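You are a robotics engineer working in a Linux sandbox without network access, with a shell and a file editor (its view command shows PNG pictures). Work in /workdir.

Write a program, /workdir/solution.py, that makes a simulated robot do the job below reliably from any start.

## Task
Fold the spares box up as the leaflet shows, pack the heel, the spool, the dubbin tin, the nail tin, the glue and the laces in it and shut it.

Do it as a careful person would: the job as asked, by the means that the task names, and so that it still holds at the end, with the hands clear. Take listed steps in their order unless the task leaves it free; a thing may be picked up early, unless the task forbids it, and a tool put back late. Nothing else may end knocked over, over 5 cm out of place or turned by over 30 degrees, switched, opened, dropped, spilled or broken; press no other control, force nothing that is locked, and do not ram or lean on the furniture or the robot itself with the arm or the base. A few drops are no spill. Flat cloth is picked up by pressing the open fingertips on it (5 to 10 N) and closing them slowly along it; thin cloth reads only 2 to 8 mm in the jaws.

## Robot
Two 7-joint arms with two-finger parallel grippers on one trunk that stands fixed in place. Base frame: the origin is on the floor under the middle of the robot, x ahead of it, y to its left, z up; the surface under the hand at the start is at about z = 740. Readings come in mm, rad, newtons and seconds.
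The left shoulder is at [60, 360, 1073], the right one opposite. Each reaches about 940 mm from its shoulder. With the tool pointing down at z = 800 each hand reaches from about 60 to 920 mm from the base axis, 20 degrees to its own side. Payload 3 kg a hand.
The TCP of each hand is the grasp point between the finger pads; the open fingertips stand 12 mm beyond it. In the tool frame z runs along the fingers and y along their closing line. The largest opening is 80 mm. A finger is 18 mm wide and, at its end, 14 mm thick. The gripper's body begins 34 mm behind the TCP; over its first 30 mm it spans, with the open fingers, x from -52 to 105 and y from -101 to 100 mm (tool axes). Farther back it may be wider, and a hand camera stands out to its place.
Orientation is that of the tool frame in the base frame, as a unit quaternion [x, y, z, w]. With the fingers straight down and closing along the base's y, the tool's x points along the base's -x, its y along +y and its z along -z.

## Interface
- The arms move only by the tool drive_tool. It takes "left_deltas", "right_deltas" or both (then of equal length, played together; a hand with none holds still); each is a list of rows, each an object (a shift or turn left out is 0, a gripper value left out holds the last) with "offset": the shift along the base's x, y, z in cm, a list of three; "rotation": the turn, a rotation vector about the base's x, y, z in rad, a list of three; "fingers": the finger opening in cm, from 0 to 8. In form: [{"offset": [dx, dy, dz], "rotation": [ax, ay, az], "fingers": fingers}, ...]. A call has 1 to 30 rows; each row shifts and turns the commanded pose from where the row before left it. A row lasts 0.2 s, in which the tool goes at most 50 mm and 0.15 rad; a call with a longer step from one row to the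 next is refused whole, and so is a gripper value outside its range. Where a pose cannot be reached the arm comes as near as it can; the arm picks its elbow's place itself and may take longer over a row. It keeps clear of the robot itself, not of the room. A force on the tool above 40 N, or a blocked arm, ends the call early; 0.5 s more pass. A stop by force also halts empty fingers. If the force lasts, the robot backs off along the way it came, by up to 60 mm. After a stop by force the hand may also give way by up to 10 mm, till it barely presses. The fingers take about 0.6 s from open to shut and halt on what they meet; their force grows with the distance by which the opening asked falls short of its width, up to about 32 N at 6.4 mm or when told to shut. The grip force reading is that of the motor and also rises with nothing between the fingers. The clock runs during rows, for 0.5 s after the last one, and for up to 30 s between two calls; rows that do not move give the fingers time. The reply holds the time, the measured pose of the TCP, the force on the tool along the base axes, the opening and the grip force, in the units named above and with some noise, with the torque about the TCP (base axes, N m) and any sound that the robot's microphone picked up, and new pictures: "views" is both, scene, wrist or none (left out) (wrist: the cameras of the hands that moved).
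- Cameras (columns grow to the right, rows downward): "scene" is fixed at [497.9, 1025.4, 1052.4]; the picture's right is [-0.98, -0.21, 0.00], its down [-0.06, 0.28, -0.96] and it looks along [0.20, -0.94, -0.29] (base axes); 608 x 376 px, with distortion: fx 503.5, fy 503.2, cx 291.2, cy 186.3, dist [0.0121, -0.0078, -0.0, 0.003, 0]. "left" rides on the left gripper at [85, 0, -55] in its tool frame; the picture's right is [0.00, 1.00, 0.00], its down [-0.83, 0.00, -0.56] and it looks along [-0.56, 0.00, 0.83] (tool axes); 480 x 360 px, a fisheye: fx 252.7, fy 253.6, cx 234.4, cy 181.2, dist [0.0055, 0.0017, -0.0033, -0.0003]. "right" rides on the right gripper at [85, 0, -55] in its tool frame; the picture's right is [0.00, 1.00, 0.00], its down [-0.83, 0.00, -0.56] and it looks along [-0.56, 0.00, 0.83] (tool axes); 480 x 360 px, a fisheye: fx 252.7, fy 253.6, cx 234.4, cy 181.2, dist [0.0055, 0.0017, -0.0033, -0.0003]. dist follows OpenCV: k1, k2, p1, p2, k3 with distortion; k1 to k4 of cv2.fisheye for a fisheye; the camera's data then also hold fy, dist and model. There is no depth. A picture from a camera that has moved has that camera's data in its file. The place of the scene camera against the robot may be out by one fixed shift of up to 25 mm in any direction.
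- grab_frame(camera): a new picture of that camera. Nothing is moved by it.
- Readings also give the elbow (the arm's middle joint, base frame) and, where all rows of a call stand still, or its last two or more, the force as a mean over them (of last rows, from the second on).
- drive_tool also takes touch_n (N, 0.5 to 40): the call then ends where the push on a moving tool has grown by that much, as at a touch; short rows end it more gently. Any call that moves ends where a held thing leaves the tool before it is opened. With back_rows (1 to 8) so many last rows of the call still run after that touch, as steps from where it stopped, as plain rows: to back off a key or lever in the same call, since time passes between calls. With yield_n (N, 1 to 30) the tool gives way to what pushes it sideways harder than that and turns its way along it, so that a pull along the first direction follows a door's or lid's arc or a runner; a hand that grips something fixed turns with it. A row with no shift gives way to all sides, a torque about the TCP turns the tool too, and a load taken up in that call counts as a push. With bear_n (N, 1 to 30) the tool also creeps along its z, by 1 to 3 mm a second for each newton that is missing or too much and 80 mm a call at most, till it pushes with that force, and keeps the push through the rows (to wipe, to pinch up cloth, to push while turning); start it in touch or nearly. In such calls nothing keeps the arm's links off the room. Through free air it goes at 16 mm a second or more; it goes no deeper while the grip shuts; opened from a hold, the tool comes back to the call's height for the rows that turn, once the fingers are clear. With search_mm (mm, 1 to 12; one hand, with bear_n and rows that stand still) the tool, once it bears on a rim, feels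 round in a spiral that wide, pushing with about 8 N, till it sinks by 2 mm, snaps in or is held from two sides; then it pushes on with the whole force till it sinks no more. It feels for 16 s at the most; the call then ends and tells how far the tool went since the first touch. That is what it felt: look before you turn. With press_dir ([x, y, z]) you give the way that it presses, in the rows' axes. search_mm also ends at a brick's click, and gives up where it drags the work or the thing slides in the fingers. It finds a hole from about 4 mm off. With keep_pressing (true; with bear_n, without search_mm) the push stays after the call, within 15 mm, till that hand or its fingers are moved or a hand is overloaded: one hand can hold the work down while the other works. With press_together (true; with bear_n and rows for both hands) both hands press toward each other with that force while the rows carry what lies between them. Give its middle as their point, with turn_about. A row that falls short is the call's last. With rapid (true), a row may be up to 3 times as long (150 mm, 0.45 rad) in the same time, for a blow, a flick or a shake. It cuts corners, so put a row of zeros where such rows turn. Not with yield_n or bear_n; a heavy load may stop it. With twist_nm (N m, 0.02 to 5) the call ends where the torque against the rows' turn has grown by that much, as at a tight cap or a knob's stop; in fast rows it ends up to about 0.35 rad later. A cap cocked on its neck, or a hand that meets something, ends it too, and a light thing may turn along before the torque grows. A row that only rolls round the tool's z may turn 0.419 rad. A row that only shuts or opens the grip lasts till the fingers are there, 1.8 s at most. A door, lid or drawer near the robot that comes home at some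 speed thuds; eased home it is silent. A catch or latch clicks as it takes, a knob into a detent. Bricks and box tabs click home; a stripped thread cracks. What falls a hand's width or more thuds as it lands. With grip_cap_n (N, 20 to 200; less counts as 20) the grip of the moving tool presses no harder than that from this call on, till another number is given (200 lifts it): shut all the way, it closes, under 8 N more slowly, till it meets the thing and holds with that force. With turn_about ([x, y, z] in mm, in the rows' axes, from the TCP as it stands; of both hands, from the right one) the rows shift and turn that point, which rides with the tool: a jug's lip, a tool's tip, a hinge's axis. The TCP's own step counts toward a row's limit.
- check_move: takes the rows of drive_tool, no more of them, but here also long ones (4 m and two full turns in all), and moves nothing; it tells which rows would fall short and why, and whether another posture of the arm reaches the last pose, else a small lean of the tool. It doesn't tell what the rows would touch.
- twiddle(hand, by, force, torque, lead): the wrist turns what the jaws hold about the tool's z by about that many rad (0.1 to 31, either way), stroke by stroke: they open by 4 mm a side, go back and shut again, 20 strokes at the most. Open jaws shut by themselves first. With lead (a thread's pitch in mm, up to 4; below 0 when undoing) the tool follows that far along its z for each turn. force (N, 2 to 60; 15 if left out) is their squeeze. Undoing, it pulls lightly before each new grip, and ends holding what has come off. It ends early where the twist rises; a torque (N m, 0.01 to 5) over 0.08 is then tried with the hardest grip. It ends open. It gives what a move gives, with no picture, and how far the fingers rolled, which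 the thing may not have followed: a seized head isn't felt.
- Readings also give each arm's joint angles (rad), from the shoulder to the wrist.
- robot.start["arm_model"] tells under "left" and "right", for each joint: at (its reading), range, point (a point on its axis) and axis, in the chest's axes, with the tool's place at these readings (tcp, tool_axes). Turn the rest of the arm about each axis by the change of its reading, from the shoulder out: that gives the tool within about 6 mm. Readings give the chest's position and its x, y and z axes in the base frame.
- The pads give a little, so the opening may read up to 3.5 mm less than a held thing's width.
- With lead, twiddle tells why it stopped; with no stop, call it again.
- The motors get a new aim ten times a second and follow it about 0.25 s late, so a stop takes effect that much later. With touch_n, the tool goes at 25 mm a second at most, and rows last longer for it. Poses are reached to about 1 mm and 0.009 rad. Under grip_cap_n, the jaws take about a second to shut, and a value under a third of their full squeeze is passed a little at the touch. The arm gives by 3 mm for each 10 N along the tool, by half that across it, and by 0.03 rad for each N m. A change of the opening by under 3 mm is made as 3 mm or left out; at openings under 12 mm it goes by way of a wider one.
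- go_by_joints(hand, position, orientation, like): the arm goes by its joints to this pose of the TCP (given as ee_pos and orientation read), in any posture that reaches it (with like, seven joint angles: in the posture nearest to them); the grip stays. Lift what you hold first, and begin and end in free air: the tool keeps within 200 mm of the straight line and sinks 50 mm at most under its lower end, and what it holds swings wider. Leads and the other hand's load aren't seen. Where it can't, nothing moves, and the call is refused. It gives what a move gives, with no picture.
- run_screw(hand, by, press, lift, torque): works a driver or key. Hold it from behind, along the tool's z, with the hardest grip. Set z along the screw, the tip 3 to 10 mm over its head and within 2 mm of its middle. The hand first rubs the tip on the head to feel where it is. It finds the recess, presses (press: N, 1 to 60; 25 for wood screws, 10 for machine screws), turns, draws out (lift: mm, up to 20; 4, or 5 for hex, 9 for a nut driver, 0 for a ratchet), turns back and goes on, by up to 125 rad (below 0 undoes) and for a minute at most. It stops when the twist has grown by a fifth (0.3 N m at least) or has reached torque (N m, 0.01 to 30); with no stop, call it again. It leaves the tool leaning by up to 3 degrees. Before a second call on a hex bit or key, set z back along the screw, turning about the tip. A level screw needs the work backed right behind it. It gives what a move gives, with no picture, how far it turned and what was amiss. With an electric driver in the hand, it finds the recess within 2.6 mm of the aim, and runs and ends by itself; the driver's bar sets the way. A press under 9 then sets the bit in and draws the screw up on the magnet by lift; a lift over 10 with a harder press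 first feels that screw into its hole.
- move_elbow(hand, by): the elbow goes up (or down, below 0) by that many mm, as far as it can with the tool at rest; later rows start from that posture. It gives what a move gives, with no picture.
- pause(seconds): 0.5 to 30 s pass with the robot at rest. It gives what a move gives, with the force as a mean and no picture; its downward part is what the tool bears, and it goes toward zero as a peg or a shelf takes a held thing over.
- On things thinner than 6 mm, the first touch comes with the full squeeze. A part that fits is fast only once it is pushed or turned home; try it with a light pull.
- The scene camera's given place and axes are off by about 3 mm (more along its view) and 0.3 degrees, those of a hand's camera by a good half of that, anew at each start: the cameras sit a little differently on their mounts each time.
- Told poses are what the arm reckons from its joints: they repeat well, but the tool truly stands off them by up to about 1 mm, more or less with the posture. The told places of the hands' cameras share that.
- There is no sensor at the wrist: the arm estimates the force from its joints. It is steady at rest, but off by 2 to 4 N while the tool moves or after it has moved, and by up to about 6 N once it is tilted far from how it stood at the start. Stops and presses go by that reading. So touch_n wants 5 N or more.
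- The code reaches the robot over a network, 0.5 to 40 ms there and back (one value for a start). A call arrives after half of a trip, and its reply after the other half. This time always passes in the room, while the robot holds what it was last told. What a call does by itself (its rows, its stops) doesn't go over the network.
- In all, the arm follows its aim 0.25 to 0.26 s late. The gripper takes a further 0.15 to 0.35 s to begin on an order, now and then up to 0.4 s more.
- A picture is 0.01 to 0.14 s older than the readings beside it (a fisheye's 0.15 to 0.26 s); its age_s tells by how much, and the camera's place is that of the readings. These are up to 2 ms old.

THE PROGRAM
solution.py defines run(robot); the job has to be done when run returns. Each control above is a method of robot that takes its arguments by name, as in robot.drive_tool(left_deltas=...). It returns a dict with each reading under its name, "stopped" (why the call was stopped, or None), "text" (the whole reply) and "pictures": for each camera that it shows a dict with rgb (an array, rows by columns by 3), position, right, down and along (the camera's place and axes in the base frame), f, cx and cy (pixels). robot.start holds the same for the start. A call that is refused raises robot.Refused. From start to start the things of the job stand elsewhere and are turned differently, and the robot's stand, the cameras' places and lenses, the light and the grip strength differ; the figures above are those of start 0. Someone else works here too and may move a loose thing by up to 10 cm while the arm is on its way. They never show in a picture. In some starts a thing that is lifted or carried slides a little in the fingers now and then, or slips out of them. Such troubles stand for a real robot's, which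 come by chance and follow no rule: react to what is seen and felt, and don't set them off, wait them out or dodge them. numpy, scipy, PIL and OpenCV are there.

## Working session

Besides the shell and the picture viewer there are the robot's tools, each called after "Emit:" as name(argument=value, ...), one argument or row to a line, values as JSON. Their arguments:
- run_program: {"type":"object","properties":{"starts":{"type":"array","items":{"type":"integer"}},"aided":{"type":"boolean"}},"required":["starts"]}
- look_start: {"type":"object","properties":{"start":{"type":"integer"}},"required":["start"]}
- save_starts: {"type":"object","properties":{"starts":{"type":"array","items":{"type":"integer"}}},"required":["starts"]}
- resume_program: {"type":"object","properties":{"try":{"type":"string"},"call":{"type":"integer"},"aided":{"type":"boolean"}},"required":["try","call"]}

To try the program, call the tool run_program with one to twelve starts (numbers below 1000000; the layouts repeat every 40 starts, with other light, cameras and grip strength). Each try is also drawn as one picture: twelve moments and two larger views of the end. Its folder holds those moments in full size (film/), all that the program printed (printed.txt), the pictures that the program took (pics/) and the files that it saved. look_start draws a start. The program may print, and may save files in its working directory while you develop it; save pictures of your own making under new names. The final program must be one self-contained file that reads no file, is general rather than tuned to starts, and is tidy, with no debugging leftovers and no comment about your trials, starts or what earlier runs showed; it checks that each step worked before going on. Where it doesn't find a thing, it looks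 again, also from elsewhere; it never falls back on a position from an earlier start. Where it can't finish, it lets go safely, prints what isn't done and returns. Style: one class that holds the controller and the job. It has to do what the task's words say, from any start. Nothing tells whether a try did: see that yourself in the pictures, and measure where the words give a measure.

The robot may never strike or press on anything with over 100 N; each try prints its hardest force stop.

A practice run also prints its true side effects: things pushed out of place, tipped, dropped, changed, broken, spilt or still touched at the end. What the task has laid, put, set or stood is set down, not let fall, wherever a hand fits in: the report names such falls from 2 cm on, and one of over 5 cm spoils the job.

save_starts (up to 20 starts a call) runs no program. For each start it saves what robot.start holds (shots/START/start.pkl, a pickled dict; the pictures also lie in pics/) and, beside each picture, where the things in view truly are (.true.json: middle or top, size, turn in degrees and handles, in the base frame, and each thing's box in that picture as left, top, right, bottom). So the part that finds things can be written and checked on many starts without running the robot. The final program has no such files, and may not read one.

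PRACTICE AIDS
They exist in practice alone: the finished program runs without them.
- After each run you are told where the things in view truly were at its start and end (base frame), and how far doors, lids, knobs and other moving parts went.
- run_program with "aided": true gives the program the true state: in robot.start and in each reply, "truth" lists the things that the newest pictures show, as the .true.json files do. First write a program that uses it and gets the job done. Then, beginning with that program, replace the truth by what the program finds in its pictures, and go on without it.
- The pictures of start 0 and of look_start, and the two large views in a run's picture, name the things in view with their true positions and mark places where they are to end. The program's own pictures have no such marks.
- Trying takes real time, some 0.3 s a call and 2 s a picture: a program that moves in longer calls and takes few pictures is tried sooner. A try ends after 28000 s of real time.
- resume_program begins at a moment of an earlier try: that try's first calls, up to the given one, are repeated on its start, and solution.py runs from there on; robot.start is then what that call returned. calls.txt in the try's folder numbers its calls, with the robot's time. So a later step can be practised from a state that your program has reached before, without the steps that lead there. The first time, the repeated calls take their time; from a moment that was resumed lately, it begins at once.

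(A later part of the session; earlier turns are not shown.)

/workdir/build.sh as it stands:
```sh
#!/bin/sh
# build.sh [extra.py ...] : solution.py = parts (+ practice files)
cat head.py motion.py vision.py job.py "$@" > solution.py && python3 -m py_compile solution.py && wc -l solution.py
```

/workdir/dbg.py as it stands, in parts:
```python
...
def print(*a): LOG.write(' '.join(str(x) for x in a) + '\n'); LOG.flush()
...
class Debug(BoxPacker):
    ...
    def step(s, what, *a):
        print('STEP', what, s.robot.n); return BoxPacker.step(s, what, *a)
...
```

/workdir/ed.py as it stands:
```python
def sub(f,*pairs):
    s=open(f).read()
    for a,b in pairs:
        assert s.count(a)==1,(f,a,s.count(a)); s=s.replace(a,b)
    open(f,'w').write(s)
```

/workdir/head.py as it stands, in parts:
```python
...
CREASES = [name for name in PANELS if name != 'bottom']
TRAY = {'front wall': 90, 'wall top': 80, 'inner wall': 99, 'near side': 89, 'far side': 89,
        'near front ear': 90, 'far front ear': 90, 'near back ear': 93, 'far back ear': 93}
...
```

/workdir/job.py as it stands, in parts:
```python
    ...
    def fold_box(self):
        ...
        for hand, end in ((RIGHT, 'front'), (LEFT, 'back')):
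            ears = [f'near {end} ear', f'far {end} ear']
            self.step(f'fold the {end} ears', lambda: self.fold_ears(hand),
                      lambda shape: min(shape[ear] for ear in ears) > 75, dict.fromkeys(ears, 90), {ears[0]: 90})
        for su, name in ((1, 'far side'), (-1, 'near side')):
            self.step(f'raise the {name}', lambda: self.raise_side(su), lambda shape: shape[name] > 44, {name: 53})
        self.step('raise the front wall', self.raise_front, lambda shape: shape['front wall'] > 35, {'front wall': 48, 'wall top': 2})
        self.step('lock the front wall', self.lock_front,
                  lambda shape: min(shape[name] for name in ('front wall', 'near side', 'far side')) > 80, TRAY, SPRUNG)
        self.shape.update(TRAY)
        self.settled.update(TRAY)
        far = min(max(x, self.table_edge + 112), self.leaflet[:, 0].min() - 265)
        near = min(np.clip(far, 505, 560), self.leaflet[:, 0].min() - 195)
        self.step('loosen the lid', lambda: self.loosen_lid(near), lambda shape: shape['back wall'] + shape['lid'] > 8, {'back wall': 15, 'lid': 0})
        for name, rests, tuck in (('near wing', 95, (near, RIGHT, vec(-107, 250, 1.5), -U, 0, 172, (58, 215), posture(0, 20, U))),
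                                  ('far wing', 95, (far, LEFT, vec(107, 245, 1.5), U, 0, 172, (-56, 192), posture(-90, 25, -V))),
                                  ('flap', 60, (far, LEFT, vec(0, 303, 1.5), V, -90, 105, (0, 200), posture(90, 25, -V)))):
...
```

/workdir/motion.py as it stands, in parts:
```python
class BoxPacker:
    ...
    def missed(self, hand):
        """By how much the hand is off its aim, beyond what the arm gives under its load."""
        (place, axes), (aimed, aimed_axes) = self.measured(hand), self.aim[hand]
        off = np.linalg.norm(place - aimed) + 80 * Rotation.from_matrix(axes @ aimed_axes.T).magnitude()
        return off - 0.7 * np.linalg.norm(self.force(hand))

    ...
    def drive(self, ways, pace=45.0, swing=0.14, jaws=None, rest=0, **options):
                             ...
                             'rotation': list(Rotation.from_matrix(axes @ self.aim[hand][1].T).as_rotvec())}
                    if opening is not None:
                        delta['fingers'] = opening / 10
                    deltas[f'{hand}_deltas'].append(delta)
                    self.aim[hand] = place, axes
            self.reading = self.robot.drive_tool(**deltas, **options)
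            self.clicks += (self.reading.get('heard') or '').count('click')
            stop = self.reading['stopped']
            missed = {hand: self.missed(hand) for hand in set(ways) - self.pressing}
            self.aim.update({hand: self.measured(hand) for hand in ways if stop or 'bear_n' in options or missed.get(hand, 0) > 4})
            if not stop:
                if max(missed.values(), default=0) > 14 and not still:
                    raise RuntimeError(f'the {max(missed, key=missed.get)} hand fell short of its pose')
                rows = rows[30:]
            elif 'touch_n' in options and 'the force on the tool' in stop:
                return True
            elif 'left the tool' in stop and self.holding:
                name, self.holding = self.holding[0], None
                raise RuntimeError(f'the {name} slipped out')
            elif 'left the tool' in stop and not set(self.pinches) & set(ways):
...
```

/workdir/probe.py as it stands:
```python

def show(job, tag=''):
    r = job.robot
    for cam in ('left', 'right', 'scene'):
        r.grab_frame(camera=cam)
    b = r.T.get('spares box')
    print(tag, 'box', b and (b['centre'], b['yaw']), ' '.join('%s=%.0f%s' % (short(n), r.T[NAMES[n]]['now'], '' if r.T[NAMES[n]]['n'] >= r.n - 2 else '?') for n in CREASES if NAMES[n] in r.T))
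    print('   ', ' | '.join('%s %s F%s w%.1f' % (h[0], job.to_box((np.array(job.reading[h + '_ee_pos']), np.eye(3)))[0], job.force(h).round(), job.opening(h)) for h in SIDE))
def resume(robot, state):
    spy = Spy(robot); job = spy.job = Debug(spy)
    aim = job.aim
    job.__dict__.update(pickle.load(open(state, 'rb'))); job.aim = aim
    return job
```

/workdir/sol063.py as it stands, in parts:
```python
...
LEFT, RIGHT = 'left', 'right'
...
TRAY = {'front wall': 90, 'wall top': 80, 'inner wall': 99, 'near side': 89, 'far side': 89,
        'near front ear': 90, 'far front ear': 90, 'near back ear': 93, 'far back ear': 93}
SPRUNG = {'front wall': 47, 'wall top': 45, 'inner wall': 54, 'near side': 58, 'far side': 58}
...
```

```bash
cd /workdir && cat runs/066_start33/log.txt | cut -c1-200; cut -c1-150 runs/066_start33/trace.txt
```

```text
STEP lock the front wall 0
rolled box ([496.0, 118.0, 741.0], -3.0) FW=90 WT=98 IW=34 BW=0 L=-0? NS=90? NFE=90 NBE=99 FS=90 FFE=90 FBE=96
    l [ 1.4 82.7 17.9] F[-1. -2. 19.] w0.0 | r [  2.1 -72.3  47.5] F[-1. -2. 13.] w30.2
  MISS call 8 right 7 every row is in reach
  MISS call 10 right 8 every row is in reach
  STOP call 17 roll_front stopped in row 13 (right hand): the held thing left the tool; the commanded pose is now the measured one
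rolled box ([496.0, 119.0, 741.0], -3.0) FW=90 WT=98 IW=41 BW=0 L=-0? NS=90? NFE=90 NBE=99 FS=90 FFE=90 FBE=95
    l [ 1.2 83.5 17.8] F[-2. -1. 20.] w0.0 | r [  1.4 -72.9  44. ] F[ 1.  2. -0.] w28.6
  STOP call 21 squeeze_front stopped in row 4 (right hand): the held thing left the tool; the commanded pose is now the measured one
  heard click, click squeeze_front
44 506s box 498 120 -2.8 err 1.8 -0.3 0.2 n220 m0.27 FW=86(90) WT=80(89) IW=99(90) NS=92(91) NFE=85 NBE=93 FS=90(89) FFE=90 FBE=93
Traceback (most recent call last):
  File "solution.py", line 1406, in run
    job.step('lock the front wall', job.lock_front, lambda shape: True, TRAY, SPRUNG)
    ~~~~~~~~^^^^^^^^^^^^^^^^^^^^^^^^^^^^^^^^^^^^^^^^^^^^^^^^^^^^^^^^^^^^^^^^^^^^^^^^^
  File "solution.py", line 1374, in step
    print('STEP', what, s.robot.n); return BoxPacker.step(s, what, *a)
                                           ~~~~~~~~~~~~~~^^^^^^^^^^^^^
  File "solution.py", line 952, in step
    self.locate(*outcomes)
    ~~~~~~~~~~~^^^^^^^^^^^
  File "solution.py", line 629, in locate
    if self.adopt(shape, misses):
       ~~~~~~~~~~^^^^^^^^^^^^^^^
  File "solution.py", line 1356, in adopt
    s.save(); return ok
    ~~~~~~^^
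  File "solution.py", line 1351, in save
    pickle.dump({k: v for k, v in s.__dict__.items() if k not in ('robot', 'reading', 'clutter')}, open('state_%03d.pkl' % s.robot.n, 'wb'))
    ~~~~~~~~~~~^^^^^^^^^^^^^^^^^^^^^^^^^^^^^^^^^^^^^^^^^^^^^^^^^^^^^^^^^^^^^^^^^^^^^^^^^^^^^^^^^^^^^^^^^^^^^^^^^^^^^^^^^^^^^^^^^^^^^^^^^^^^^
AttributeError: Can't get local object 'run.<locals>.<lambda>'

1 436 roll_front:1120 r [   0.  -217.6   72.6] F[-1.  1.  2.] w50.5  
2 442 roll_front:1121 r [  2.3 -70.6  74. ] F[ 1. -4.  2.] w55.6  
3 444 roll_front:1121 r [  1.7 -63.7  59. ] F[-2.  2.  4.] w52.9  
4 448 roll_front:1124 r [  2.1 -72.3  47.5] F[-1. -2. 13.] w30.2  
8 450 back_off:464 r [  1.9 -71.7  48.5] F[1. 2. 2.] w40.8  
10 451 back_off:465 r [  0.3 -70.7  99.9] F[ 1.  2. -2.] w40.8  
12 452 back_off:467 r [   0.5 -110.5  150.4] F[-1.  2.  0.] w40.8  
13 453 lock_front:1158 r [   0.3 -200.4  162.1] F[ 1.  2. -1.] w40.8  
14 454 lock_front:1161 l [ 1.3 83.3 17.9] F[-1. -1. 20.] w0.0  
15 457 roll_front:1120 r [   0.4 -165.3   66.4] F[-1.  1.  0.] w55.6  
16 461 roll_front:1121 r [  0.6 -64.3  57.5] F[1. 1. 2.] w55.6  
17 465 roll_front:1124 r [  1.4 -72.9  44. ] F[ 1.  2. -0.] w28.6 stopped in row 13 (right hand): the held thing left the tool 
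21 466 squeeze_front:1133 r [  1.8 -75.8  44.1] F[1. 3. 1.] w21.6 stopped in row 4 (right hand): the held thing left the tool; 
22 468 squeeze_front:1133 r [  1.4 -76.3  41.8] F[ 2.  0. 10.] w20.8  
23 469 squeeze_front:1133 r [  1.2 -77.7  40.5] F[4. 6. 9.] w18.9  
24 471 squeeze_front:1133 r [  1.1 -79.2  40.6] F[1. 6. 9.] w17.3  
25 472 squeeze_front:1134 r [  1.1 -79.2  40.6] F[1. 5. 9.] w17.0  
26 473 squeeze_front:1138 r [  1.4 -81.9  41.4] F[-2. -2. 12.] w13.5  
27 476 squeeze_front:1138 r [  1.1 -79.1  40.5] F[ 1. -1. 12.] w15.1  
28 478 squeeze_front:1138 r [  1.2 -81.8  40.6] F[-2. -3. 13.] w8.9  
29 480 squeeze_front:1138 r [  1.3 -82.   40. ] F[ 3. 10.  9.] w10.5  
30 483 squeeze_front:1138 r [  1.2 -81.4  39.4] F[ 1. -1. 12.] w10.0  click, click
31 484 squeeze_front:1138 r [  1.1 -82.   38.9] F[ 4.  5. 10.] w9.2  
32 486 squeeze_front:1141 r [  1.1 -82.   38.9] F[-2. -1. -1.] w9.2 stopped in row 7 (right hand): the force on the tool changed 
33 488 squeeze_front:1142 r [  2.1 -81.8  38.9] F[-1.  1. -1.] w22.1  
34 490 lock_front:1153 r [  1.1 -82.5  28. ] F[ 1. -0. -1.] w22.1  
35 493 lock_front:1154 r [  0.7 -81.9  21.2] F[-2.  2.  1.] w22.1 stopped in row 14 (right hand): the force on the tool change 
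36 495 back_off:464 r [  0.9 -82.6  20.9] F[-1.  3.  3.] w32.1  
37 496 back_off:465 r [  0.5 -83.1  81. ] F[-0. -0. -2.] w32.1  
38 497 back_off:467 r [  -0.1 -123.   149.2] F[-0.  2.  0.] w32.1  
39 498 lock_front:1158 r [   0.2 -201.2  161.5] F[ 1.  2. -2.] w32.1  
40 499 photograph:598 l [-0.5 84.  38.7] F[ 1. -1. -0.] w0.0  
41 504 photograph:598 l [-15.3 299.  270.4] F[-1. -2.  1.] w0.0 | r [  10.9 -200.8  229. ] F[ 0. -0.  0.] w0.0  
42 506 untwist:0 right 
```

```bash
cd /workdir && python3 - <<'E'
from ed import sub
sub('motion.py',
("""            missed = {hand: self.missed(hand) for hand in set(ways) - self.pressing}
""", """            missed = {hand: self.missed(hand) for hand in set(ways) - self.pressing if not still}
"""),
("if max(missed.values(), default=0) > 14 and not still:", "if max(missed.values(), default=0) > 14:"))
sub('dbg.py', ("if k not in ('robot', 'reading', 'clutter')}", "if k not in ('robot', 'reading', 'clutter') and not callable(v)}"))
E
grep -n "still" motion.py
cat > x1.py <<'E'
def run(robot):
    job = resume(robot, '/workdir/runs/063_start33/state_209.pkl')
    job.pressing.add(LEFT); job.close_sides = lambda: None
    try:
        job.step('lock the front wall', job.lock_front, lambda shape: True, TRAY, SPRUNG)
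    except Exception: print(traceback.format_exc())
E
./build.sh dbg.py probe.py x1.py
```

```text
61:        still = all(np.allclose(rows[-1][hand][0], self.aim[hand][0]) for hand in ways)
76:            missed = {hand: self.missed(hand) for hand in set(ways) - self.pressing if not still}
1400 solution.py
```

Emit:
resume_program(
  try="063_start33",
  call=217,
  aided=true,
)

```text
start 33: the program ran to its end; ended at 488 s after 26 calls; force stops 0; side effects: none; picture: runs/067_start33/film.png
truly, at the start (base frame, mm): spares box middle [515.0, 254.0, 741.0], turned 22.0 degrees; heel middle [732.0, -119.0, 748.0], turned -96.0 degrees; spares box inside top [515.0, 256.0, 743.0], turned 22.0 degrees; spool middle [410.0, -225.0, 751.0], turned 27.0 degrees; dubbin tin middle [408.0, -36.0, 748.0], turned -145.0 degrees; nail tin middle [552.0, -18.0, 748.0], turned -46.0 degrees; glue middle [597.0, -96.0, 749.0], turned 172.0 degrees; laces middle [488.0, -142.0, 749.0], turned -60.0 degrees; spares box back wall middle [473.0, 359.0, 741.0], turned to -0.0 degrees (shut 90.0, open 0.0); spares box left side middle [387.0, 203.0, 741.0], turned to 0.0 degrees (shut 90.0, open 0.0); spares box inner wall middle [580.0, 94.0, 741.0], turned to -0.0 degrees (shut 90.0, open 0.0); spares box left back ear middle [345.0, 307.0, 741.0], turned to 0.0 degrees (shut 90.0, open 0.0); spares box front wall middle [558.0, 149.0, 741.0], turned to -0.0 degrees (shut 90.0, open 0.0); spares box left front ear middle [429.0, 98.0, 741.0], turned to -0.0 degrees (shut 90.0, open 0.0); spares box wall top middle [569.0, 121.0, 741.0], turned to -0.0 degrees (shut 90.0, open 0.0); suede eraser middle [512.0, -482.0, 757.0], turned -90.0 degrees
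truly, at the end (base frame, mm): spares box middle [496.0, 119.0, 741.0], turned -3.0 degrees; heel middle [732.0, -119.0, 748.0], turned -96.0 degrees; spares box inside top [496.0, 121.0, 743.0], turned -3.0 degrees; spool middle [410.0, -225.0, 751.0], turned 27.0 degrees; dubbin tin middle [671.0, -251.0, 748.0], turned -149.0 degrees; nail tin middle [751.0, -252.0, 748.0], turned -50.0 degrees; glue middle [600.0, -246.0, 749.0], turned 90.0 degrees; laces middle [491.0, -246.0, 749.0], turned -89.0 degrees; spares box wall top middle [492.0, 36.0, 795.0], turned to 88.5 degrees (shut 90.0, open 0.0); spares box front wall middle [491.0, 32.0, 768.0], turned to 89.5 degrees (shut 90.0, open 0.0); spares box inner wall middle [492.0, 40.0, 769.0], turned to 90.7 degrees (shut 90.0, open 0.0); spares box right front ear middle [574.0, 31.0, 768.0], turned to 89.6 degrees (shut 90.0, open 0.0); spares box left front ear middle [410.0, 40.0, 768.0], turned to 89.6 degrees (shut 90.0, open 0.0); spares box lid flap middle [513.0, 444.0, 742.0], turned to 0.0 degrees (shut 90.0, open 0.0); spares box lid middle [508.0, 340.0, 742.0], turned to -0.1 degrees (shut 90.0, open 0.0); spares box left lid wing middle [381.0, 350.0, 742.0], turned to 0.3 degrees (shut 90.0, open 0.0)
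truly, parts that move: spares box back wall turns from 90 (shut) to 0 (open) degrees: -0 at the start, -0 to 0.2 on the way, 0.1 at the end; spares box left side turns from 90 (shut) to 0 (open) degrees: 0 at the start, 0 to 91.5 on the way, 90.4 at the end; spares box inner wall turns from 90 (shut) to 0 (open) degrees: -0 at the start, -0 to 110.5 on the way, 90.7 at the end; spares box left back ear turns from 90 (shut) to 0 (open) degrees: 0 at the start, 0 to 100 on the way, 95.3 at the end; spares box front wall turns from 90 (shut) to 0 (open) degrees: -0 at the start, -0 to 90.5 on the way, 89.5 at the end; spares box left front ear turns from 90 (shut) to 0 (open) degrees: -0 at the start, -0 to 91.1 on the way, 89.6 at the end; spares box wall top turns from 90 (shut) to 0 (open) degrees: -0 at the start, -0 to 98.4 on the way, 88.5 at the end; spares box right back ear turns from 90 (shut) to 0 (open) degrees: 93.6 at the start, 93.6 to 98 on the way, 97.1 at the end
```

```bash
cd /workdir && cat runs/067_start33/log.txt | cut -c1-200; cut -c1-150 runs/067_start33/trace.txt
```

```text
STEP lock the front wall 0
  STOP call 5 squeeze_front stopped in row 5 (right hand): the held thing left the tool; the commanded pose is now the measured one
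  heard click, click squeeze_front
26 488s box 497 119 -2.9 err 1.4 0.2 0.1 n223 m0.32 FW=87(90) WT=80(88) IW=99(91) NS=92 NFE=85(90) NBE=93 FS=89(89) FFE=90(90) FBE=93
1 436 roll_front:1120 r [   1.  -217.3   72.4] F[-1.  1.  2.] w50.5  
2 442 roll_front:1121 r [  2.1 -70.6  73.8] F[ 1. -4.  1.] w55.6  
3 444 roll_front:1121 r [  1.9 -63.6  59.2] F[-1.  0.  3.] w55.9  
4 447 roll_front:1124 r [  2.2 -72.2  47.3] F[-3.  0. 15.] w30.5  
5 449 squeeze_front:1133 r [  2.8 -75.2  48.3] F[ 2.  3. -0.] w23.0 stopped in row 5 (right hand): the held thing left the tool; 
6 451 squeeze_front:1133 r [  1.7 -78.   46.1] F[2. 5. 7.] w17.8  
7 452 squeeze_front:1133 r [  1.3 -80.4  45.3] F[0. 6. 9.] w15.9  
8 454 squeeze_front:1134 r [  1.3 -80.4  45.3] F[1. 6. 8.] w15.4  
9 456 squeeze_front:1138 r [  1.6 -82.2  46. ] F[-1.  0. 14.] w13.5  
10 458 squeeze_front:1138 r [  1.2 -78.9  46.1] F[-2.  1. 14.] w15.4  
11 460 squeeze_front:1138 r [  1.6 -81.3  46.5] F[-0. -2. 14.] w10.3  
12 462 squeeze_front:1138 r [  1.5 -82.7  46.2] F[ 0. 10. 11.] w10.8  
13 465 squeeze_front:1138 r [  1.3 -81.7  45.2] F[ 0. -1. 15.] w10.0  
14 466 squeeze_front:1138 r [  1.5 -82.2  44.8] F[ 0.  3. 13.] w8.9  
15 468 squeeze_front:1141 r [  0.5 -82.7  43.6] F[2. 1. 1.] w9.2 stopped in row 7 (right hand): the force on the tool changed click, click
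16 470 squeeze_front:1142 r [  0.3 -84.2  43.5] F[ 1.  1. -0.] w22.4  
17 472 lock_front:1153 r [ -0.1 -84.1  27.3] F[-0.  1. -0.] w22.4  
18 475 lock_front:1154 r [ -0.3 -83.4  21.1] F[0. 2. 1.] w22.4 stopped in row 14 (right hand): the force on the tool change 
19 477 back_off:464 r [ -0.3 -83.9  21. ] F[-1.  3.  4.] w32.4  
20 479 back_off:465 r [ -0.7 -84.   80.3] F[ 1.  1. -1.] w32.4  
21 480 back_off:467 r [  -0.9 -124.5  149.5] F[-0.  1. -0.] w32.4  
22 481 lock_front:1158 r [  -0.2 -199.6  161.8] F[-1.  0. -1.] w32.4  
23 482 photograph:598 l [-0.4 83.8 39.7] F[-1. -1.  1.] w0.0  
24 488 photograph:598 l [-15.4 299.3 269.8] F[-1. -1. -0.] w0.0 | r [  10.7 -200.2  228.9] F[-0.  1. -1.] w0.0  
```

```bash
cd /workdir && python3 - <<'E'
from ed import sub
sub('head.py', ("'wall top': 80, 'inner wall': 99,", "'wall top': 88, 'inner wall': 91,"))
sub('job.py', ("for name in ('front wall', 'near side', 'far side')) > 80, TRAY, SPRUNG)", "for name in ('front wall', 'near side', 'far side')) > 75, TRAY, SPRUNG)"))
E
./build.sh dbg.py
```

```text
1381 solution.py
```

Emit:
run_program(
  starts=[43,44,45,46,47,49,52,53,55,56,57,58],
  aided=true,
)

```text
start 43: the program ran to its end; ended at 856 s after 419 calls; force stops 0; side effects: none; picture: runs/068_start43/film.png
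truly, at the start (base frame, mm): spares box middle [567.0, 226.0, 741.0], turned 7.0 degrees; heel middle [783.0, 63.0, 748.0], turned -26.0 degrees; spares box inside top [567.0, 228.0, 743.0], turned 7.0 degrees; spool middle [739.0, -63.0, 751.0], turned -104.0 degrees; dubbin tin middle [639.0, -74.0, 748.0], turned 179.0 degrees; nail tin middle [480.0, -199.0, 748.0], turned 38.0 degrees; glue middle [480.0, -90.0, 749.0], turned -84.0 degrees; laces middle [549.0, -46.0, 749.0], turned 4.0 degrees; spares box back wall middle [554.0, 339.0, 741.0], turned to -0.0 degrees (shut 90.0, open 0.0); spares box left back ear middle [417.0, 321.0, 741.0], turned to 0.0 degrees (shut 90.0, open 0.0); spares box left side middle [430.0, 209.0, 741.0], turned to 0.0 degrees (shut 90.0, open 0.0); spares box lid middle [540.0, 446.0, 741.0], turned to 0.0 degrees (shut 90.0, open 0.0); spares box left lid wing middle [413.0, 434.0, 741.0], turned to 0.0 degrees (shut 90.0, open 0.0); spares box right back ear middle [691.0, 355.0, 741.0], turned to 0.0 degrees (shut 90.0, open 0.0); spares box right side middle [704.0, 243.0, 741.0], turned to 0.0 degrees (shut 90.0, open 0.0); spares box front wall middle [581.0, 114.0, 741.0], turned to -0.0 degrees (shut 90.0, open 0.0)
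truly, at the end (base frame, mm): spares box middle [565.0, 0.0, 741.0], turned 0.0 degrees; spares box wall top middle [565.0, -84.0, 795.0], turned to 85.9 degrees (shut 90.0, open 0.0); spares box front wall middle [565.0, -87.0, 768.0], turned to 89.5 degrees (shut 90.0, open 0.0); spares box inner wall middle [565.0, -80.0, 769.0], turned to 93.3 degrees (shut 90.0, open 0.0); spares box lid middle [565.0, 7.0, 791.0], turned to 94.5 degrees (shut 90.0, open 0.0); spares box left lid wing middle [460.0, 4.0, 770.0], turned to 94.9 degrees (shut 90.0, open 0.0); spares box right side middle [677.0, 0.0, 768.0], turned to 89.6 degrees (shut 90.0, open 0.0); spares box left side middle [454.0, 0.0, 768.0], turned to 89.6 degrees (shut 90.0, open 0.0); spares box back wall middle [565.0, 87.0, 768.0], turned to 87.8 degrees (shut 90.0, open 0.0); suede eraser middle [562.0, -482.0, 757.0], turned -90.0 degrees; leaflet middle [972.0, 273.0, 873.0], turned -93.0 degrees
truly, parts that move: spares box back wall turns from 90 (shut) to 0 (open) degrees: -0 at the start, -0.2 to 90.6 on the way, 87.8 at the end; spares box left back ear turns from 90 (shut) to 0 (open) degrees: 0 at the start, 0 to 165.3 on the way, 89.8 at the end; spares box left side turns from 90 (shut) to 0 (open) degrees: 0 at the start, -0.1 to 92 on the way, 89.6 at the end; spares box lid turns from 90 (shut) to 0 (open) degrees: 0 at the start, -1.5 to 94.5 on the way, 94.5 at the end; spares box left lid wing turns from 90 (shut) to 0 (open) degrees: 0 at the start, 0 to 165.2 on the way, 94.9 at the end; spares box right back ear turns from 90 (shut) to 0 (open) degrees: 0 at the start, 0 to 166.9 on the way, 89.8 at the end; spares box right side turns from 90 (shut) to 0 (open) degrees: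 0 at the start, -0.2 to 92 on the way, 89.6 at the end; spares box front wall turns from 90 (shut) to 0 (open) degrees: -0 at the start, -0 to 90.5 on the way, 89.5 at the end

start 44: the program ran to its end; ended at 849 s after 425 calls; force stops 0; side effects: none; picture: runs/068_start44/film.png
truly, at the start (base frame, mm): spares box middle [564.0, 179.0, 741.0], turned 9.0 degrees; heel middle [487.0, -167.0, 748.0], turned -58.0 degrees; spares box inside top [564.0, 181.0, 743.0], turned 9.0 degrees; spool middle [677.0, -215.0, 751.0], turned -63.0 degrees; dubbin tin middle [447.0, -85.0, 748.0], turned -93.0 degrees; nail tin middle [379.0, -232.0, 748.0], turned -35.0 degrees; glue middle [749.0, -126.0, 749.0], turned -74.0 degrees; laces middle [587.0, -152.0, 749.0], turned 125.0 degrees; suede eraser middle [512.0, -532.0, 757.0], turned -90.0 degrees; spares box front wall middle [582.0, 67.0, 741.0], turned to -0.0 degrees (shut 90.0, open 0.0); spares box wall top middle [587.0, 38.0, 741.0], turned to -0.0 degrees (shut 90.0, open 0.0); spares box left side middle [428.0, 157.0, 741.0], turned to 0.0 degrees (shut 90.0, open 0.0); spares box inner wall middle [591.0, 9.0, 741.0], turned to -0.0 degrees (shut 90.0, open 0.0); spares box left front ear middle [446.0, 46.0, 741.0], turned to -0.0 degrees (shut 90.0, open 0.0); cream jar middle [422.0, -547.0, 763.0], turned -90.0 degrees; spares box back wall middle [546.0, 291.0, 741.0], turned to -0.0 degrees (shut 90.0, open 0.0)
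truly, at the end (base frame, mm): spares box middle [508.0, -1.0, 741.0], turned 0.0 degrees; spares box wall top middle [508.0, -85.0, 795.0], turned to 85.4 degrees (shut 90.0, open 0.0); spares box front wall middle [508.0, -88.0, 768.0], turned to 89.5 degrees (shut 90.0, open 0.0); spares box lid middle [508.0, 6.0, 792.0], turned to 94.1 degrees (shut 90.0, open 0.0); spares box left lid wing middle [403.0, 4.0, 771.0], turned to 95.2 degrees (shut 90.0, open 0.0); spares box right side middle [620.0, -2.0, 768.0], turned to 89.6 degrees (shut 90.0, open 0.0); spares box left side middle [397.0, -1.0, 768.0], turned to 89.6 degrees (shut 90.0, open 0.0); spares box back wall middle [509.0, 86.0, 768.0], turned to 87.8 degrees (shut 90.0, open 0.0); suede eraser middle [512.0, -532.0, 757.0], turned -90.0 degrees; leaflet middle [859.0, 264.0, 873.0], turned -93.0 degrees; cream jar middle [422.0, -547.0, 763.0], turned -90.0 degrees
truly, parts that move: spares box front wall turns from 90 (shut) to 0 (open) degrees: -0 at the start, -0 to 91.9 on the way, 89.5 at the end; spares box wall top turns from 90 (shut) to 0 (open) degrees: -0 at the start, -0 to 98.5 on the way, 85.4 at the end; spares box left side turns from 90 (shut) to 0 (open) degrees: 0 at the start, -0.1 to 91.9 on the way, 89.6 at the end; spares box inner wall turns from 90 (shut) to 0 (open) degrees: -0 at the start, -0 to 111.3 on the way, 93.8 at the end; spares box left front ear turns from 90 (shut) to 0 (open) degrees: -0 at the start, -0.1 to 166 on the way, 89.6 at the end; spares box back wall turns from 90 (shut) to 0 (open) degrees: -0 at the start, -0.7 to 90.6 on the way, 87.8 at the end; spares box left back ear turns from 90 (shut) to 0 (open) degrees: 0 at the start, 0 to 164.7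 on the way, 90.1 at the end; spares box lid turns from 90 (shut) to 0 (open) degrees: 0 at the start, -1.5 to 94.1 on the way, 94.1 at the end

start 45: the program ran to its end; ended at 883 s after 440 calls; force stops 0; side effects: none; picture: runs/068_start45/film.png
truly, at the start (base frame, mm): spares box middle [629.0, 131.0, 741.0], turned -20.0 degrees; heel middle [504.0, -136.0, 748.0], turned 27.0 degrees; spares box inside top [630.0, 133.0, 743.0], turned -20.0 degrees; spool middle [809.0, -86.0, 751.0], turned -170.0 degrees; dubbin tin middle [524.0, -282.0, 748.0], turned -63.0 degrees; nail tin middle [715.0, -109.0, 748.0], turned 167.0 degrees; glue middle [871.0, -220.0, 749.0], turned -4.0 degrees; laces middle [688.0, -221.0, 749.0], turned -129.0 degrees; spares box back wall middle [668.0, 238.0, 741.0], turned to -0.0 degrees (shut 90.0, open 0.0); spares box lid middle [705.0, 339.0, 741.0], turned to 0.0 degrees (shut 90.0, open 0.0); spares box left back ear middle [538.0, 284.0, 741.0], turned to 0.0 degrees (shut 90.0, open 0.0); spares box right back ear middle [798.0, 190.0, 741.0], turned to 0.0 degrees (shut 90.0, open 0.0); spares box left lid wing middle [586.0, 386.0, 741.0], turned to 0.0 degrees (shut 90.0, open 0.0); spares box left side middle [500.0, 178.0, 741.0], turned to 0.0 degrees (shut 90.0, open 0.0); spares box right lid wing middle [826.0, 299.0, 741.0], turned to 0.0 degrees (shut 90.0, open 0.0); spares box right side middle [759.0, 84.0, 741.0], turned to 0.0 degrees (shut 90.0, open 0.0)
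truly, at the end (base frame, mm): spares box middle [583.0, 0.0, 741.0], turned 0.0 degrees; spares box wall top middle [583.0, -84.0, 795.0], turned to 84.9 degrees (shut 90.0, open 0.0); spares box front wall middle [583.0, -87.0, 768.0], turned to 89.5 degrees (shut 90.0, open 0.0); spares box lid middle [582.0, 7.0, 792.0], turned to 94.2 degrees (shut 90.0, open 0.0); spares box left side middle [471.0, -1.0, 768.0], turned to 89.6 degrees (shut 90.0, open 0.0); spares box right side middle [694.0, 0.0, 768.0], turned to 89.6 degrees (shut 90.0, open 0.0); spares box back wall middle [582.0, 87.0, 768.0], turned to 87.8 degrees (shut 90.0, open 0.0); suede eraser middle [612.0, -532.0, 757.0], turned -90.0 degrees; cream jar middle [522.0, -547.0, 763.0], turned -90.0 degrees
truly, parts that move: spares box back wall turns from 90 (shut) to 0 (open) degrees: -0 at the start, -0.8 to 90.6 on the way, 87.8 at the end; spares box lid turns from 90 (shut) to 0 (open) degrees: 0 at the start, -1.4 to 94.2 on the way, 94.2 at the end; spares box left back ear turns from 90 (shut) to 0 (open) degrees: 0 at the start, 0 to 164.7 on the way, 89.8 at the end; spares box right back ear turns from 90 (shut) to 0 (open) degrees: 0 at the start, 0 to 165.5 on the way, 89.8 at the end; spares box left lid wing turns from 90 (shut) to 0 (open) degrees: 0 at the start, 0 to 165.2 on the way, 95.5 at the end; spares box left side turns from 90 (shut) to 0 (open) degrees: 0 at the start, -0.4 to 92 on the way, 89.6 at the end; spares box right lid wing turns from 90 (shut) to 0 (open) degrees: 0 at the start, 0 to 165.7 on the way, 95.1 at the end; spares box right side turns from 90 (shut) to 0 (open) degrees: 0 at the start, -0.2 to 92 on the way, 89.6 at the end

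start 46: the program ran to its end; ended at 911 s after 449 calls; force stops 1, the hardest at 40 N; side effects: none; picture: runs/068_start46/film.png
truly, at the start (base frame, mm): spares box middle [614.0, 285.0, 741.0], turned 8.0 degrees; heel middle [842.0, 13.0, 748.0], turned -119.0 degrees; spares box inside top [613.0, 287.0, 743.0], turned 8.0 degrees; spool middle [502.0, -22.0, 751.0], turned 151.0 degrees; dubbin tin middle [499.0, -102.0, 748.0], turned -12.0 degrees; nail tin middle [645.0, -179.0, 748.0], turned -75.0 degrees; glue middle [594.0, -36.0, 749.0], turned 124.0 degrees; laces middle [765.0, 13.0, 749.0], turned -89.0 degrees; spares box left side middle [477.0, 266.0, 741.0], turned to 0.0 degrees (shut 90.0, open 0.0); spares box left back ear middle [462.0, 378.0, 741.0], turned to 0.0 degrees (shut 90.0, open 0.0); spares box back wall middle [598.0, 397.0, 741.0], turned to -0.0 degrees (shut 90.0, open 0.0); spares box left front ear middle [492.0, 155.0, 741.0], turned to -0.0 degrees (shut 90.0, open 0.0); spares box left lid wing middle [457.0, 490.0, 741.0], turned to 0.0 degrees (shut 90.0, open 0.0); spares box front wall middle [629.0, 173.0, 741.0], turned to -0.0 degrees (shut 90.0, open 0.0); spares box lid middle [584.0, 504.0, 741.0], turned to 0.0 degrees (shut 90.0, open 0.0); spares box wall top middle [633.0, 143.0, 741.0], turned to -0.0 degrees (shut 90.0, open 0.0)
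truly, at the end (base frame, mm): spares box middle [583.0, 2.0, 741.0], turned 0.0 degrees; spares box wall top middle [583.0, -81.0, 795.0], turned to 85.6 degrees (shut 90.0, open 0.0); spares box front wall middle [583.0, -84.0, 768.0], turned to 89.5 degrees (shut 90.0, open 0.0); spares box lid middle [583.0, 9.0, 792.0], turned to 94.1 degrees (shut 90.0, open 0.0); spares box left lid wing middle [478.0, 7.0, 771.0], turned to 94.6 degrees (shut 90.0, open 0.0); spares box right side middle [695.0, 2.0, 768.0], turned to 89.6 degrees (shut 90.0, open 0.0); spares box left side middle [471.0, 3.0, 768.0], turned to 89.6 degrees (shut 90.0, open 0.0); spares box back wall middle [583.0, 90.0, 768.0], turned to 87.8 degrees (shut 90.0, open 0.0); suede eraser middle [612.0, -482.0, 757.0], turned -90.0 degrees; cream jar middle [522.0, -497.0, 763.0], turned -90.0 degrees; leaflet middle [964.0, 328.0, 873.0], turned -90.0 degrees
truly, parts that move: spares box left side turns from 90 (shut) to 0 (open) degrees: 0 at the start, -0.8 to 91.7 on the way, 89.6 at the end; spares box left back ear turns from 90 (shut) to 0 (open) degrees: 0 at the start, 0 to 166 on the way, 89.5 at the end; spares box back wall turns from 90 (shut) to 0 (open) degrees: -0 at the start, -1.3 to 90.6 on the way, 87.8 at the end; spares box left front ear turns from 90 (shut) to 0 (open) degrees: -0 at the start, -0 to 165 on the way, 89.6 at the end; spares box left lid wing turns from 90 (shut) to 0 (open) degrees: 0 at the start, 0 to 164.1 on the way, 94.6 at the end; spares box front wall turns from 90 (shut) to 0 (open) degrees: -0 at the start, -0 to 90.5 on the way, 89.5 at the end; spares box lid turns from 90 (shut) to 0 (open) degrees: 0 at the start, -1.4 to 94.1 on the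 way, 94.1 at the end; spares box wall top turns from 90 (shut) to 0 (open) degrees: -0 at the start, -0 to 98.4 on the way, 85.6 at the end

start 47: the program ran to its end; ended at 933 s after 470 calls; force stops 0; side effects: none; picture: runs/068_start47/film.png
truly, at the start (base frame, mm): spares box middle [684.0, 288.0, 741.0], turned -8.0 degrees; heel middle [645.0, -25.0, 748.0], turned 84.0 degrees; spares box inside top [684.0, 290.0, 743.0], turned -8.0 degrees; spool middle [859.0, -111.0, 751.0], turned 106.0 degrees; dubbin tin middle [663.0, -195.0, 748.0], turned -31.0 degrees; nail tin middle [733.0, -19.0, 748.0], turned 162.0 degrees; glue middle [559.0, -149.0, 749.0], turned 76.0 degrees; laces middle [762.0, -107.0, 749.0], turned 21.0 degrees; spares box left side middle [547.0, 309.0, 741.0], turned to 0.0 degrees (shut 90.0, open 0.0); spares box front wall middle [667.0, 176.0, 741.0], turned to -0.0 degrees (shut 90.0, open 0.0); spares box left front ear middle [531.0, 197.0, 741.0], turned to -0.0 degrees (shut 90.0, open 0.0); spares box wall top middle [663.0, 147.0, 741.0], turned to -0.0 degrees (shut 90.0, open 0.0); spares box back wall middle [701.0, 400.0, 741.0], turned to -0.0 degrees (shut 90.0, open 0.0); spares box left back ear middle [564.0, 420.0, 741.0], turned to 0.0 degrees (shut 90.0, open 0.0); spares box inner wall middle [658.0, 118.0, 741.0], turned to -0.0 degrees (shut 90.0, open 0.0); spares box right side middle [821.0, 268.0, 741.0], turned to 0.0 degrees (shut 90.0, open 0.0)
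truly, at the end (base frame, mm): spares box wall top middle [583.0, -82.0, 795.0], turned to 84.9 degrees (shut 90.0, open 0.0); spares box front wall middle [583.0, -85.0, 768.0], turned to 89.5 degrees (shut 90.0, open 0.0); spares box inner wall middle [583.0, -78.0, 769.0], turned to 94.3 degrees (shut 90.0, open 0.0); spares box lid middle [583.0, 9.0, 791.0], turned to 94.5 degrees (shut 90.0, open 0.0); spares box right side middle [695.0, 2.0, 768.0], turned to 89.7 degrees (shut 90.0, open 0.0); spares box left side middle [471.0, 2.0, 768.0], turned to 89.7 degrees (shut 90.0, open 0.0); spares box back wall middle [583.0, 89.0, 768.0], turned to 87.8 degrees (shut 90.0, open 0.0); suede eraser middle [612.0, -482.0, 757.0], turned -90.0 degrees; cream jar middle [522.0, -497.0, 763.0], turned -90.0 degrees
truly, parts that move: spares box left side turns from 90 (shut) to 0 (open) degrees: 0 at the start, -0.7 to 92 on the way, 89.7 at the end; spares box front wall turns from 90 (shut) to 0 (open) degrees: -0 at the start, -0 to 90.5 on the way, 89.5 at the end; spares box left front ear turns from 90 (shut) to 0 (open) degrees: -0 at the start, -0.1 to 164.3 on the way, 89.6 at the end; spares box wall top turns from 90 (shut) to 0 (open) degrees: -0 at the start, -0 to 98.6 on the way, 84.9 at the end; spares box back wall turns from 90 (shut) to 0 (open) degrees: -0 at the start, -0.9 to 90.6 on the way, 87.8 at the end; spares box left back ear turns from 90 (shut) to 0 (open) degrees: 0 at the start, 0 to 164.7 on the way, 89.8 at the end; spares box inner wall turns from 90 (shut) to 0 (open) degrees: -0 at the start, -0 to 113.3 on the way, 94.3 at the end; spares box right side turns from 90 (shut) to 0 (open) degrees: 0 at the start, -0.2 to 92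 on the way, 89.7 at the end

start 49: the program ran to its end; ended at 781 s after 379 calls; force stops 0; side effects: none; picture: runs/068_start49/film.png
truly, at the start (base frame, mm): spares box middle [539.0, 170.0, 741.0], turned -9.0 degrees; heel middle [800.0, -127.0, 748.0], turned 79.0 degrees; spares box inside top [539.0, 172.0, 743.0], turned -9.0 degrees; spool middle [637.0, -143.0, 751.0], turned -18.0 degrees; dubbin tin middle [413.0, -185.0, 748.0], turned -107.0 degrees; nail tin middle [713.0, -288.0, 748.0], turned 118.0 degrees; glue middle [528.0, -90.0, 749.0], turned -89.0 degrees; laces middle [732.0, -71.0, 749.0], turned 74.0 degrees; spares box right side middle [675.0, 149.0, 741.0], turned to 0.0 degrees (shut 90.0, open 0.0); spares box right back ear middle [692.0, 260.0, 741.0], turned to 0.0 degrees (shut 90.0, open 0.0); spares box back wall middle [556.0, 282.0, 741.0], turned to -0.0 degrees (shut 90.0, open 0.0); leaflet middle [939.0, 176.0, 873.0], turned -82.0 degrees; spares box right front ear middle [658.0, 38.0, 741.0], turned to -0.0 degrees (shut 90.0, open 0.0); spares box right lid wing middle [699.0, 373.0, 741.0], turned to 0.0 degrees (shut 90.0, open 0.0); spares box lid middle [572.0, 389.0, 741.0], turned to 0.0 degrees (shut 90.0, open 0.0); spares box front wall middle [521.0, 58.0, 741.0], turned to -0.0 degrees (shut 90.0, open 0.0)
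truly, at the end (base frame, mm): spares box middle [556.0, 2.0, 741.0], turned 0.0 degrees; spares box wall top middle [555.0, -82.0, 795.0], turned to 85.2 degrees (shut 90.0, open 0.0); spares box front wall middle [555.0, -85.0, 768.0], turned to 89.5 degrees (shut 90.0, open 0.0); spares box lid middle [556.0, 9.0, 792.0], turned to 94.1 degrees (shut 90.0, open 0.0); spares box right side middle [667.0, 1.0, 768.0], turned to 89.6 degrees (shut 90.0, open 0.0); spares box left lid wing middle [450.0, 7.0, 771.0], turned to 94.4 degrees (shut 90.0, open 0.0); spares box left side middle [444.0, 2.0, 768.0], turned to 89.6 degrees (shut 90.0, open 0.0); spares box back wall middle [556.0, 89.0, 768.0], turned to 87.8 degrees (shut 90.0, open 0.0); suede eraser middle [562.0, -532.0, 757.0], turned -90.0 degrees; cream jar middle [472.0, -547.0, 763.0], turned -90.0 degrees; leaflet middle [939.0, 176.0, 873.0], turned -82.0 degrees
truly, parts that move: spares box right side turns from 90 (shut) to 0 (open) degrees: 0 at the start, -0.1 to 92 on the way, 89.6 at the end; spares box right back ear turns from 90 (shut) to 0 (open) degrees: 0 at the start, 0 to 165.6 on the way, 89.8 at the end; spares box back wall turns from 90 (shut) to 0 (open) degrees: -0 at the start, -0.3 to 90.6 on the way, 87.8 at the end; spares box right front ear turns from 90 (shut) to 0 (open) degrees: -0 at the start, -0 to 164.9 on the way, 89.6 at the end; spares box right lid wing turns from 90 (shut) to 0 (open) degrees: 0 at the start, 0 to 165 on the way, 94.7 at the end; spares box lid turns from 90 (shut) to 0 (open) degrees: 0 at the start, -1.5 to 94.1 on the way, 94.1 at the end; spares box front wall turns from 90 (shut) to 0 (open) degrees: -0 at the start, -0 to 90.5 on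 the way, 89.5 at the end; spares box left side turns from 90 (shut) to 0 (open) degrees: 0 at the start, -0.2 to 92 on the way, 89.6 at the end

start 52: the program ran to its end; ended at 892 s after 440 calls; force stops 0; side effects: none; picture: runs/068_start52/film.png
truly, at the start (base frame, mm): spares box middle [694.0, 210.0, 741.0], turned 8.0 degrees; heel middle [841.0, -68.0, 748.0], turned 130.0 degrees; spares box inside top [694.0, 212.0, 743.0], turned 8.0 degrees; spool middle [735.0, -196.0, 751.0], turned -29.0 degrees; dubbin tin middle [618.0, -73.0, 748.0], turned -84.0 degrees; nail tin middle [741.0, -83.0, 748.0], turned -8.0 degrees; glue middle [552.0, -103.0, 749.0], turned 73.0 degrees; laces middle [884.0, -215.0, 749.0], turned 107.0 degrees; spares box left side middle [557.0, 190.0, 741.0], turned to 0.0 degrees (shut 90.0, open 0.0); spares box left back ear middle [541.0, 302.0, 741.0], turned to 0.0 degrees (shut 90.0, open 0.0); spares box left front ear middle [573.0, 79.0, 741.0], turned to -0.0 degrees (shut 90.0, open 0.0); spares box back wall middle [678.0, 322.0, 741.0], turned to -0.0 degrees (shut 90.0, open 0.0); spares box left lid wing middle [535.0, 414.0, 741.0], turned to 0.0 degrees (shut 90.0, open 0.0); spares box front wall middle [710.0, 98.0, 741.0], turned to -0.0 degrees (shut 90.0, open 0.0); cream jar middle [572.0, -547.0, 763.0], turned -90.0 degrees; spares box wall top middle [714.0, 68.0, 741.0], turned to -0.0 degrees (shut 90.0, open 0.0)
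truly, at the end (base frame, mm): spares box middle [633.0, 0.0, 741.0], turned 0.0 degrees; spares box wall top middle [633.0, -84.0, 795.0], turned to 83.7 degrees (shut 90.0, open 0.0); spares box front wall middle [633.0, -87.0, 768.0], turned to 89.5 degrees (shut 90.0, open 0.0); spares box inner wall middle [633.0, -80.0, 769.0], turned to 95.5 degrees (shut 90.0, open 0.0); spares box lid middle [633.0, 7.0, 792.0], turned to 93.9 degrees (shut 90.0, open 0.0); spares box left side middle [522.0, 0.0, 768.0], turned to 89.6 degrees (shut 90.0, open 0.0); spares box right side middle [745.0, 0.0, 768.0], turned to 89.6 degrees (shut 90.0, open 0.0); spares box back wall middle [633.0, 87.0, 768.0], turned to 88.0 degrees (shut 90.0, open 0.0); suede eraser middle [662.0, -532.0, 757.0], turned -90.0 degrees; cream jar middle [572.0, -547.0, 763.0], turned -90.0 degrees
truly, parts that move: spares box left side turns from 90 (shut) to 0 (open) degrees: 0 at the start, -1.4 to 92 on the way, 89.6 at the end; spares box left back ear turns from 90 (shut) to 0 (open) degrees: 0 at the start, 0 to 164.6 on the way, 92.1 at the end; spares box left front ear turns from 90 (shut) to 0 (open) degrees: -0 at the start, -0 to 164.4 on the way, 89.6 at the end; spares box back wall turns from 90 (shut) to 0 (open) degrees: -0 at the start, -0.8 to 90.6 on the way, 88 at the end; spares box left lid wing turns from 90 (shut) to 0 (open) degrees: 0 at the start, 0 to 165.3 on the way, 95.3 at the end; spares box front wall turns from 90 (shut) to 0 (open) degrees: -0 at the start, -0.1 to 90.5 on the way, 89.5 at the end; spares box wall top turns from 90 (shut) to 0 (open) degrees: -0 at the start, -0 to 98.3 on the way, 83.7 at the end; spares box lid turns from 90 (shut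) to 0 (open) degrees: 0 at the start, -0.9 to 93.9 on the way, 93.9 at the end

start 53: the program ran to its end; ended at 777 s after 377 calls; force stops 0; side effects: none; picture: runs/068_start53/film.png
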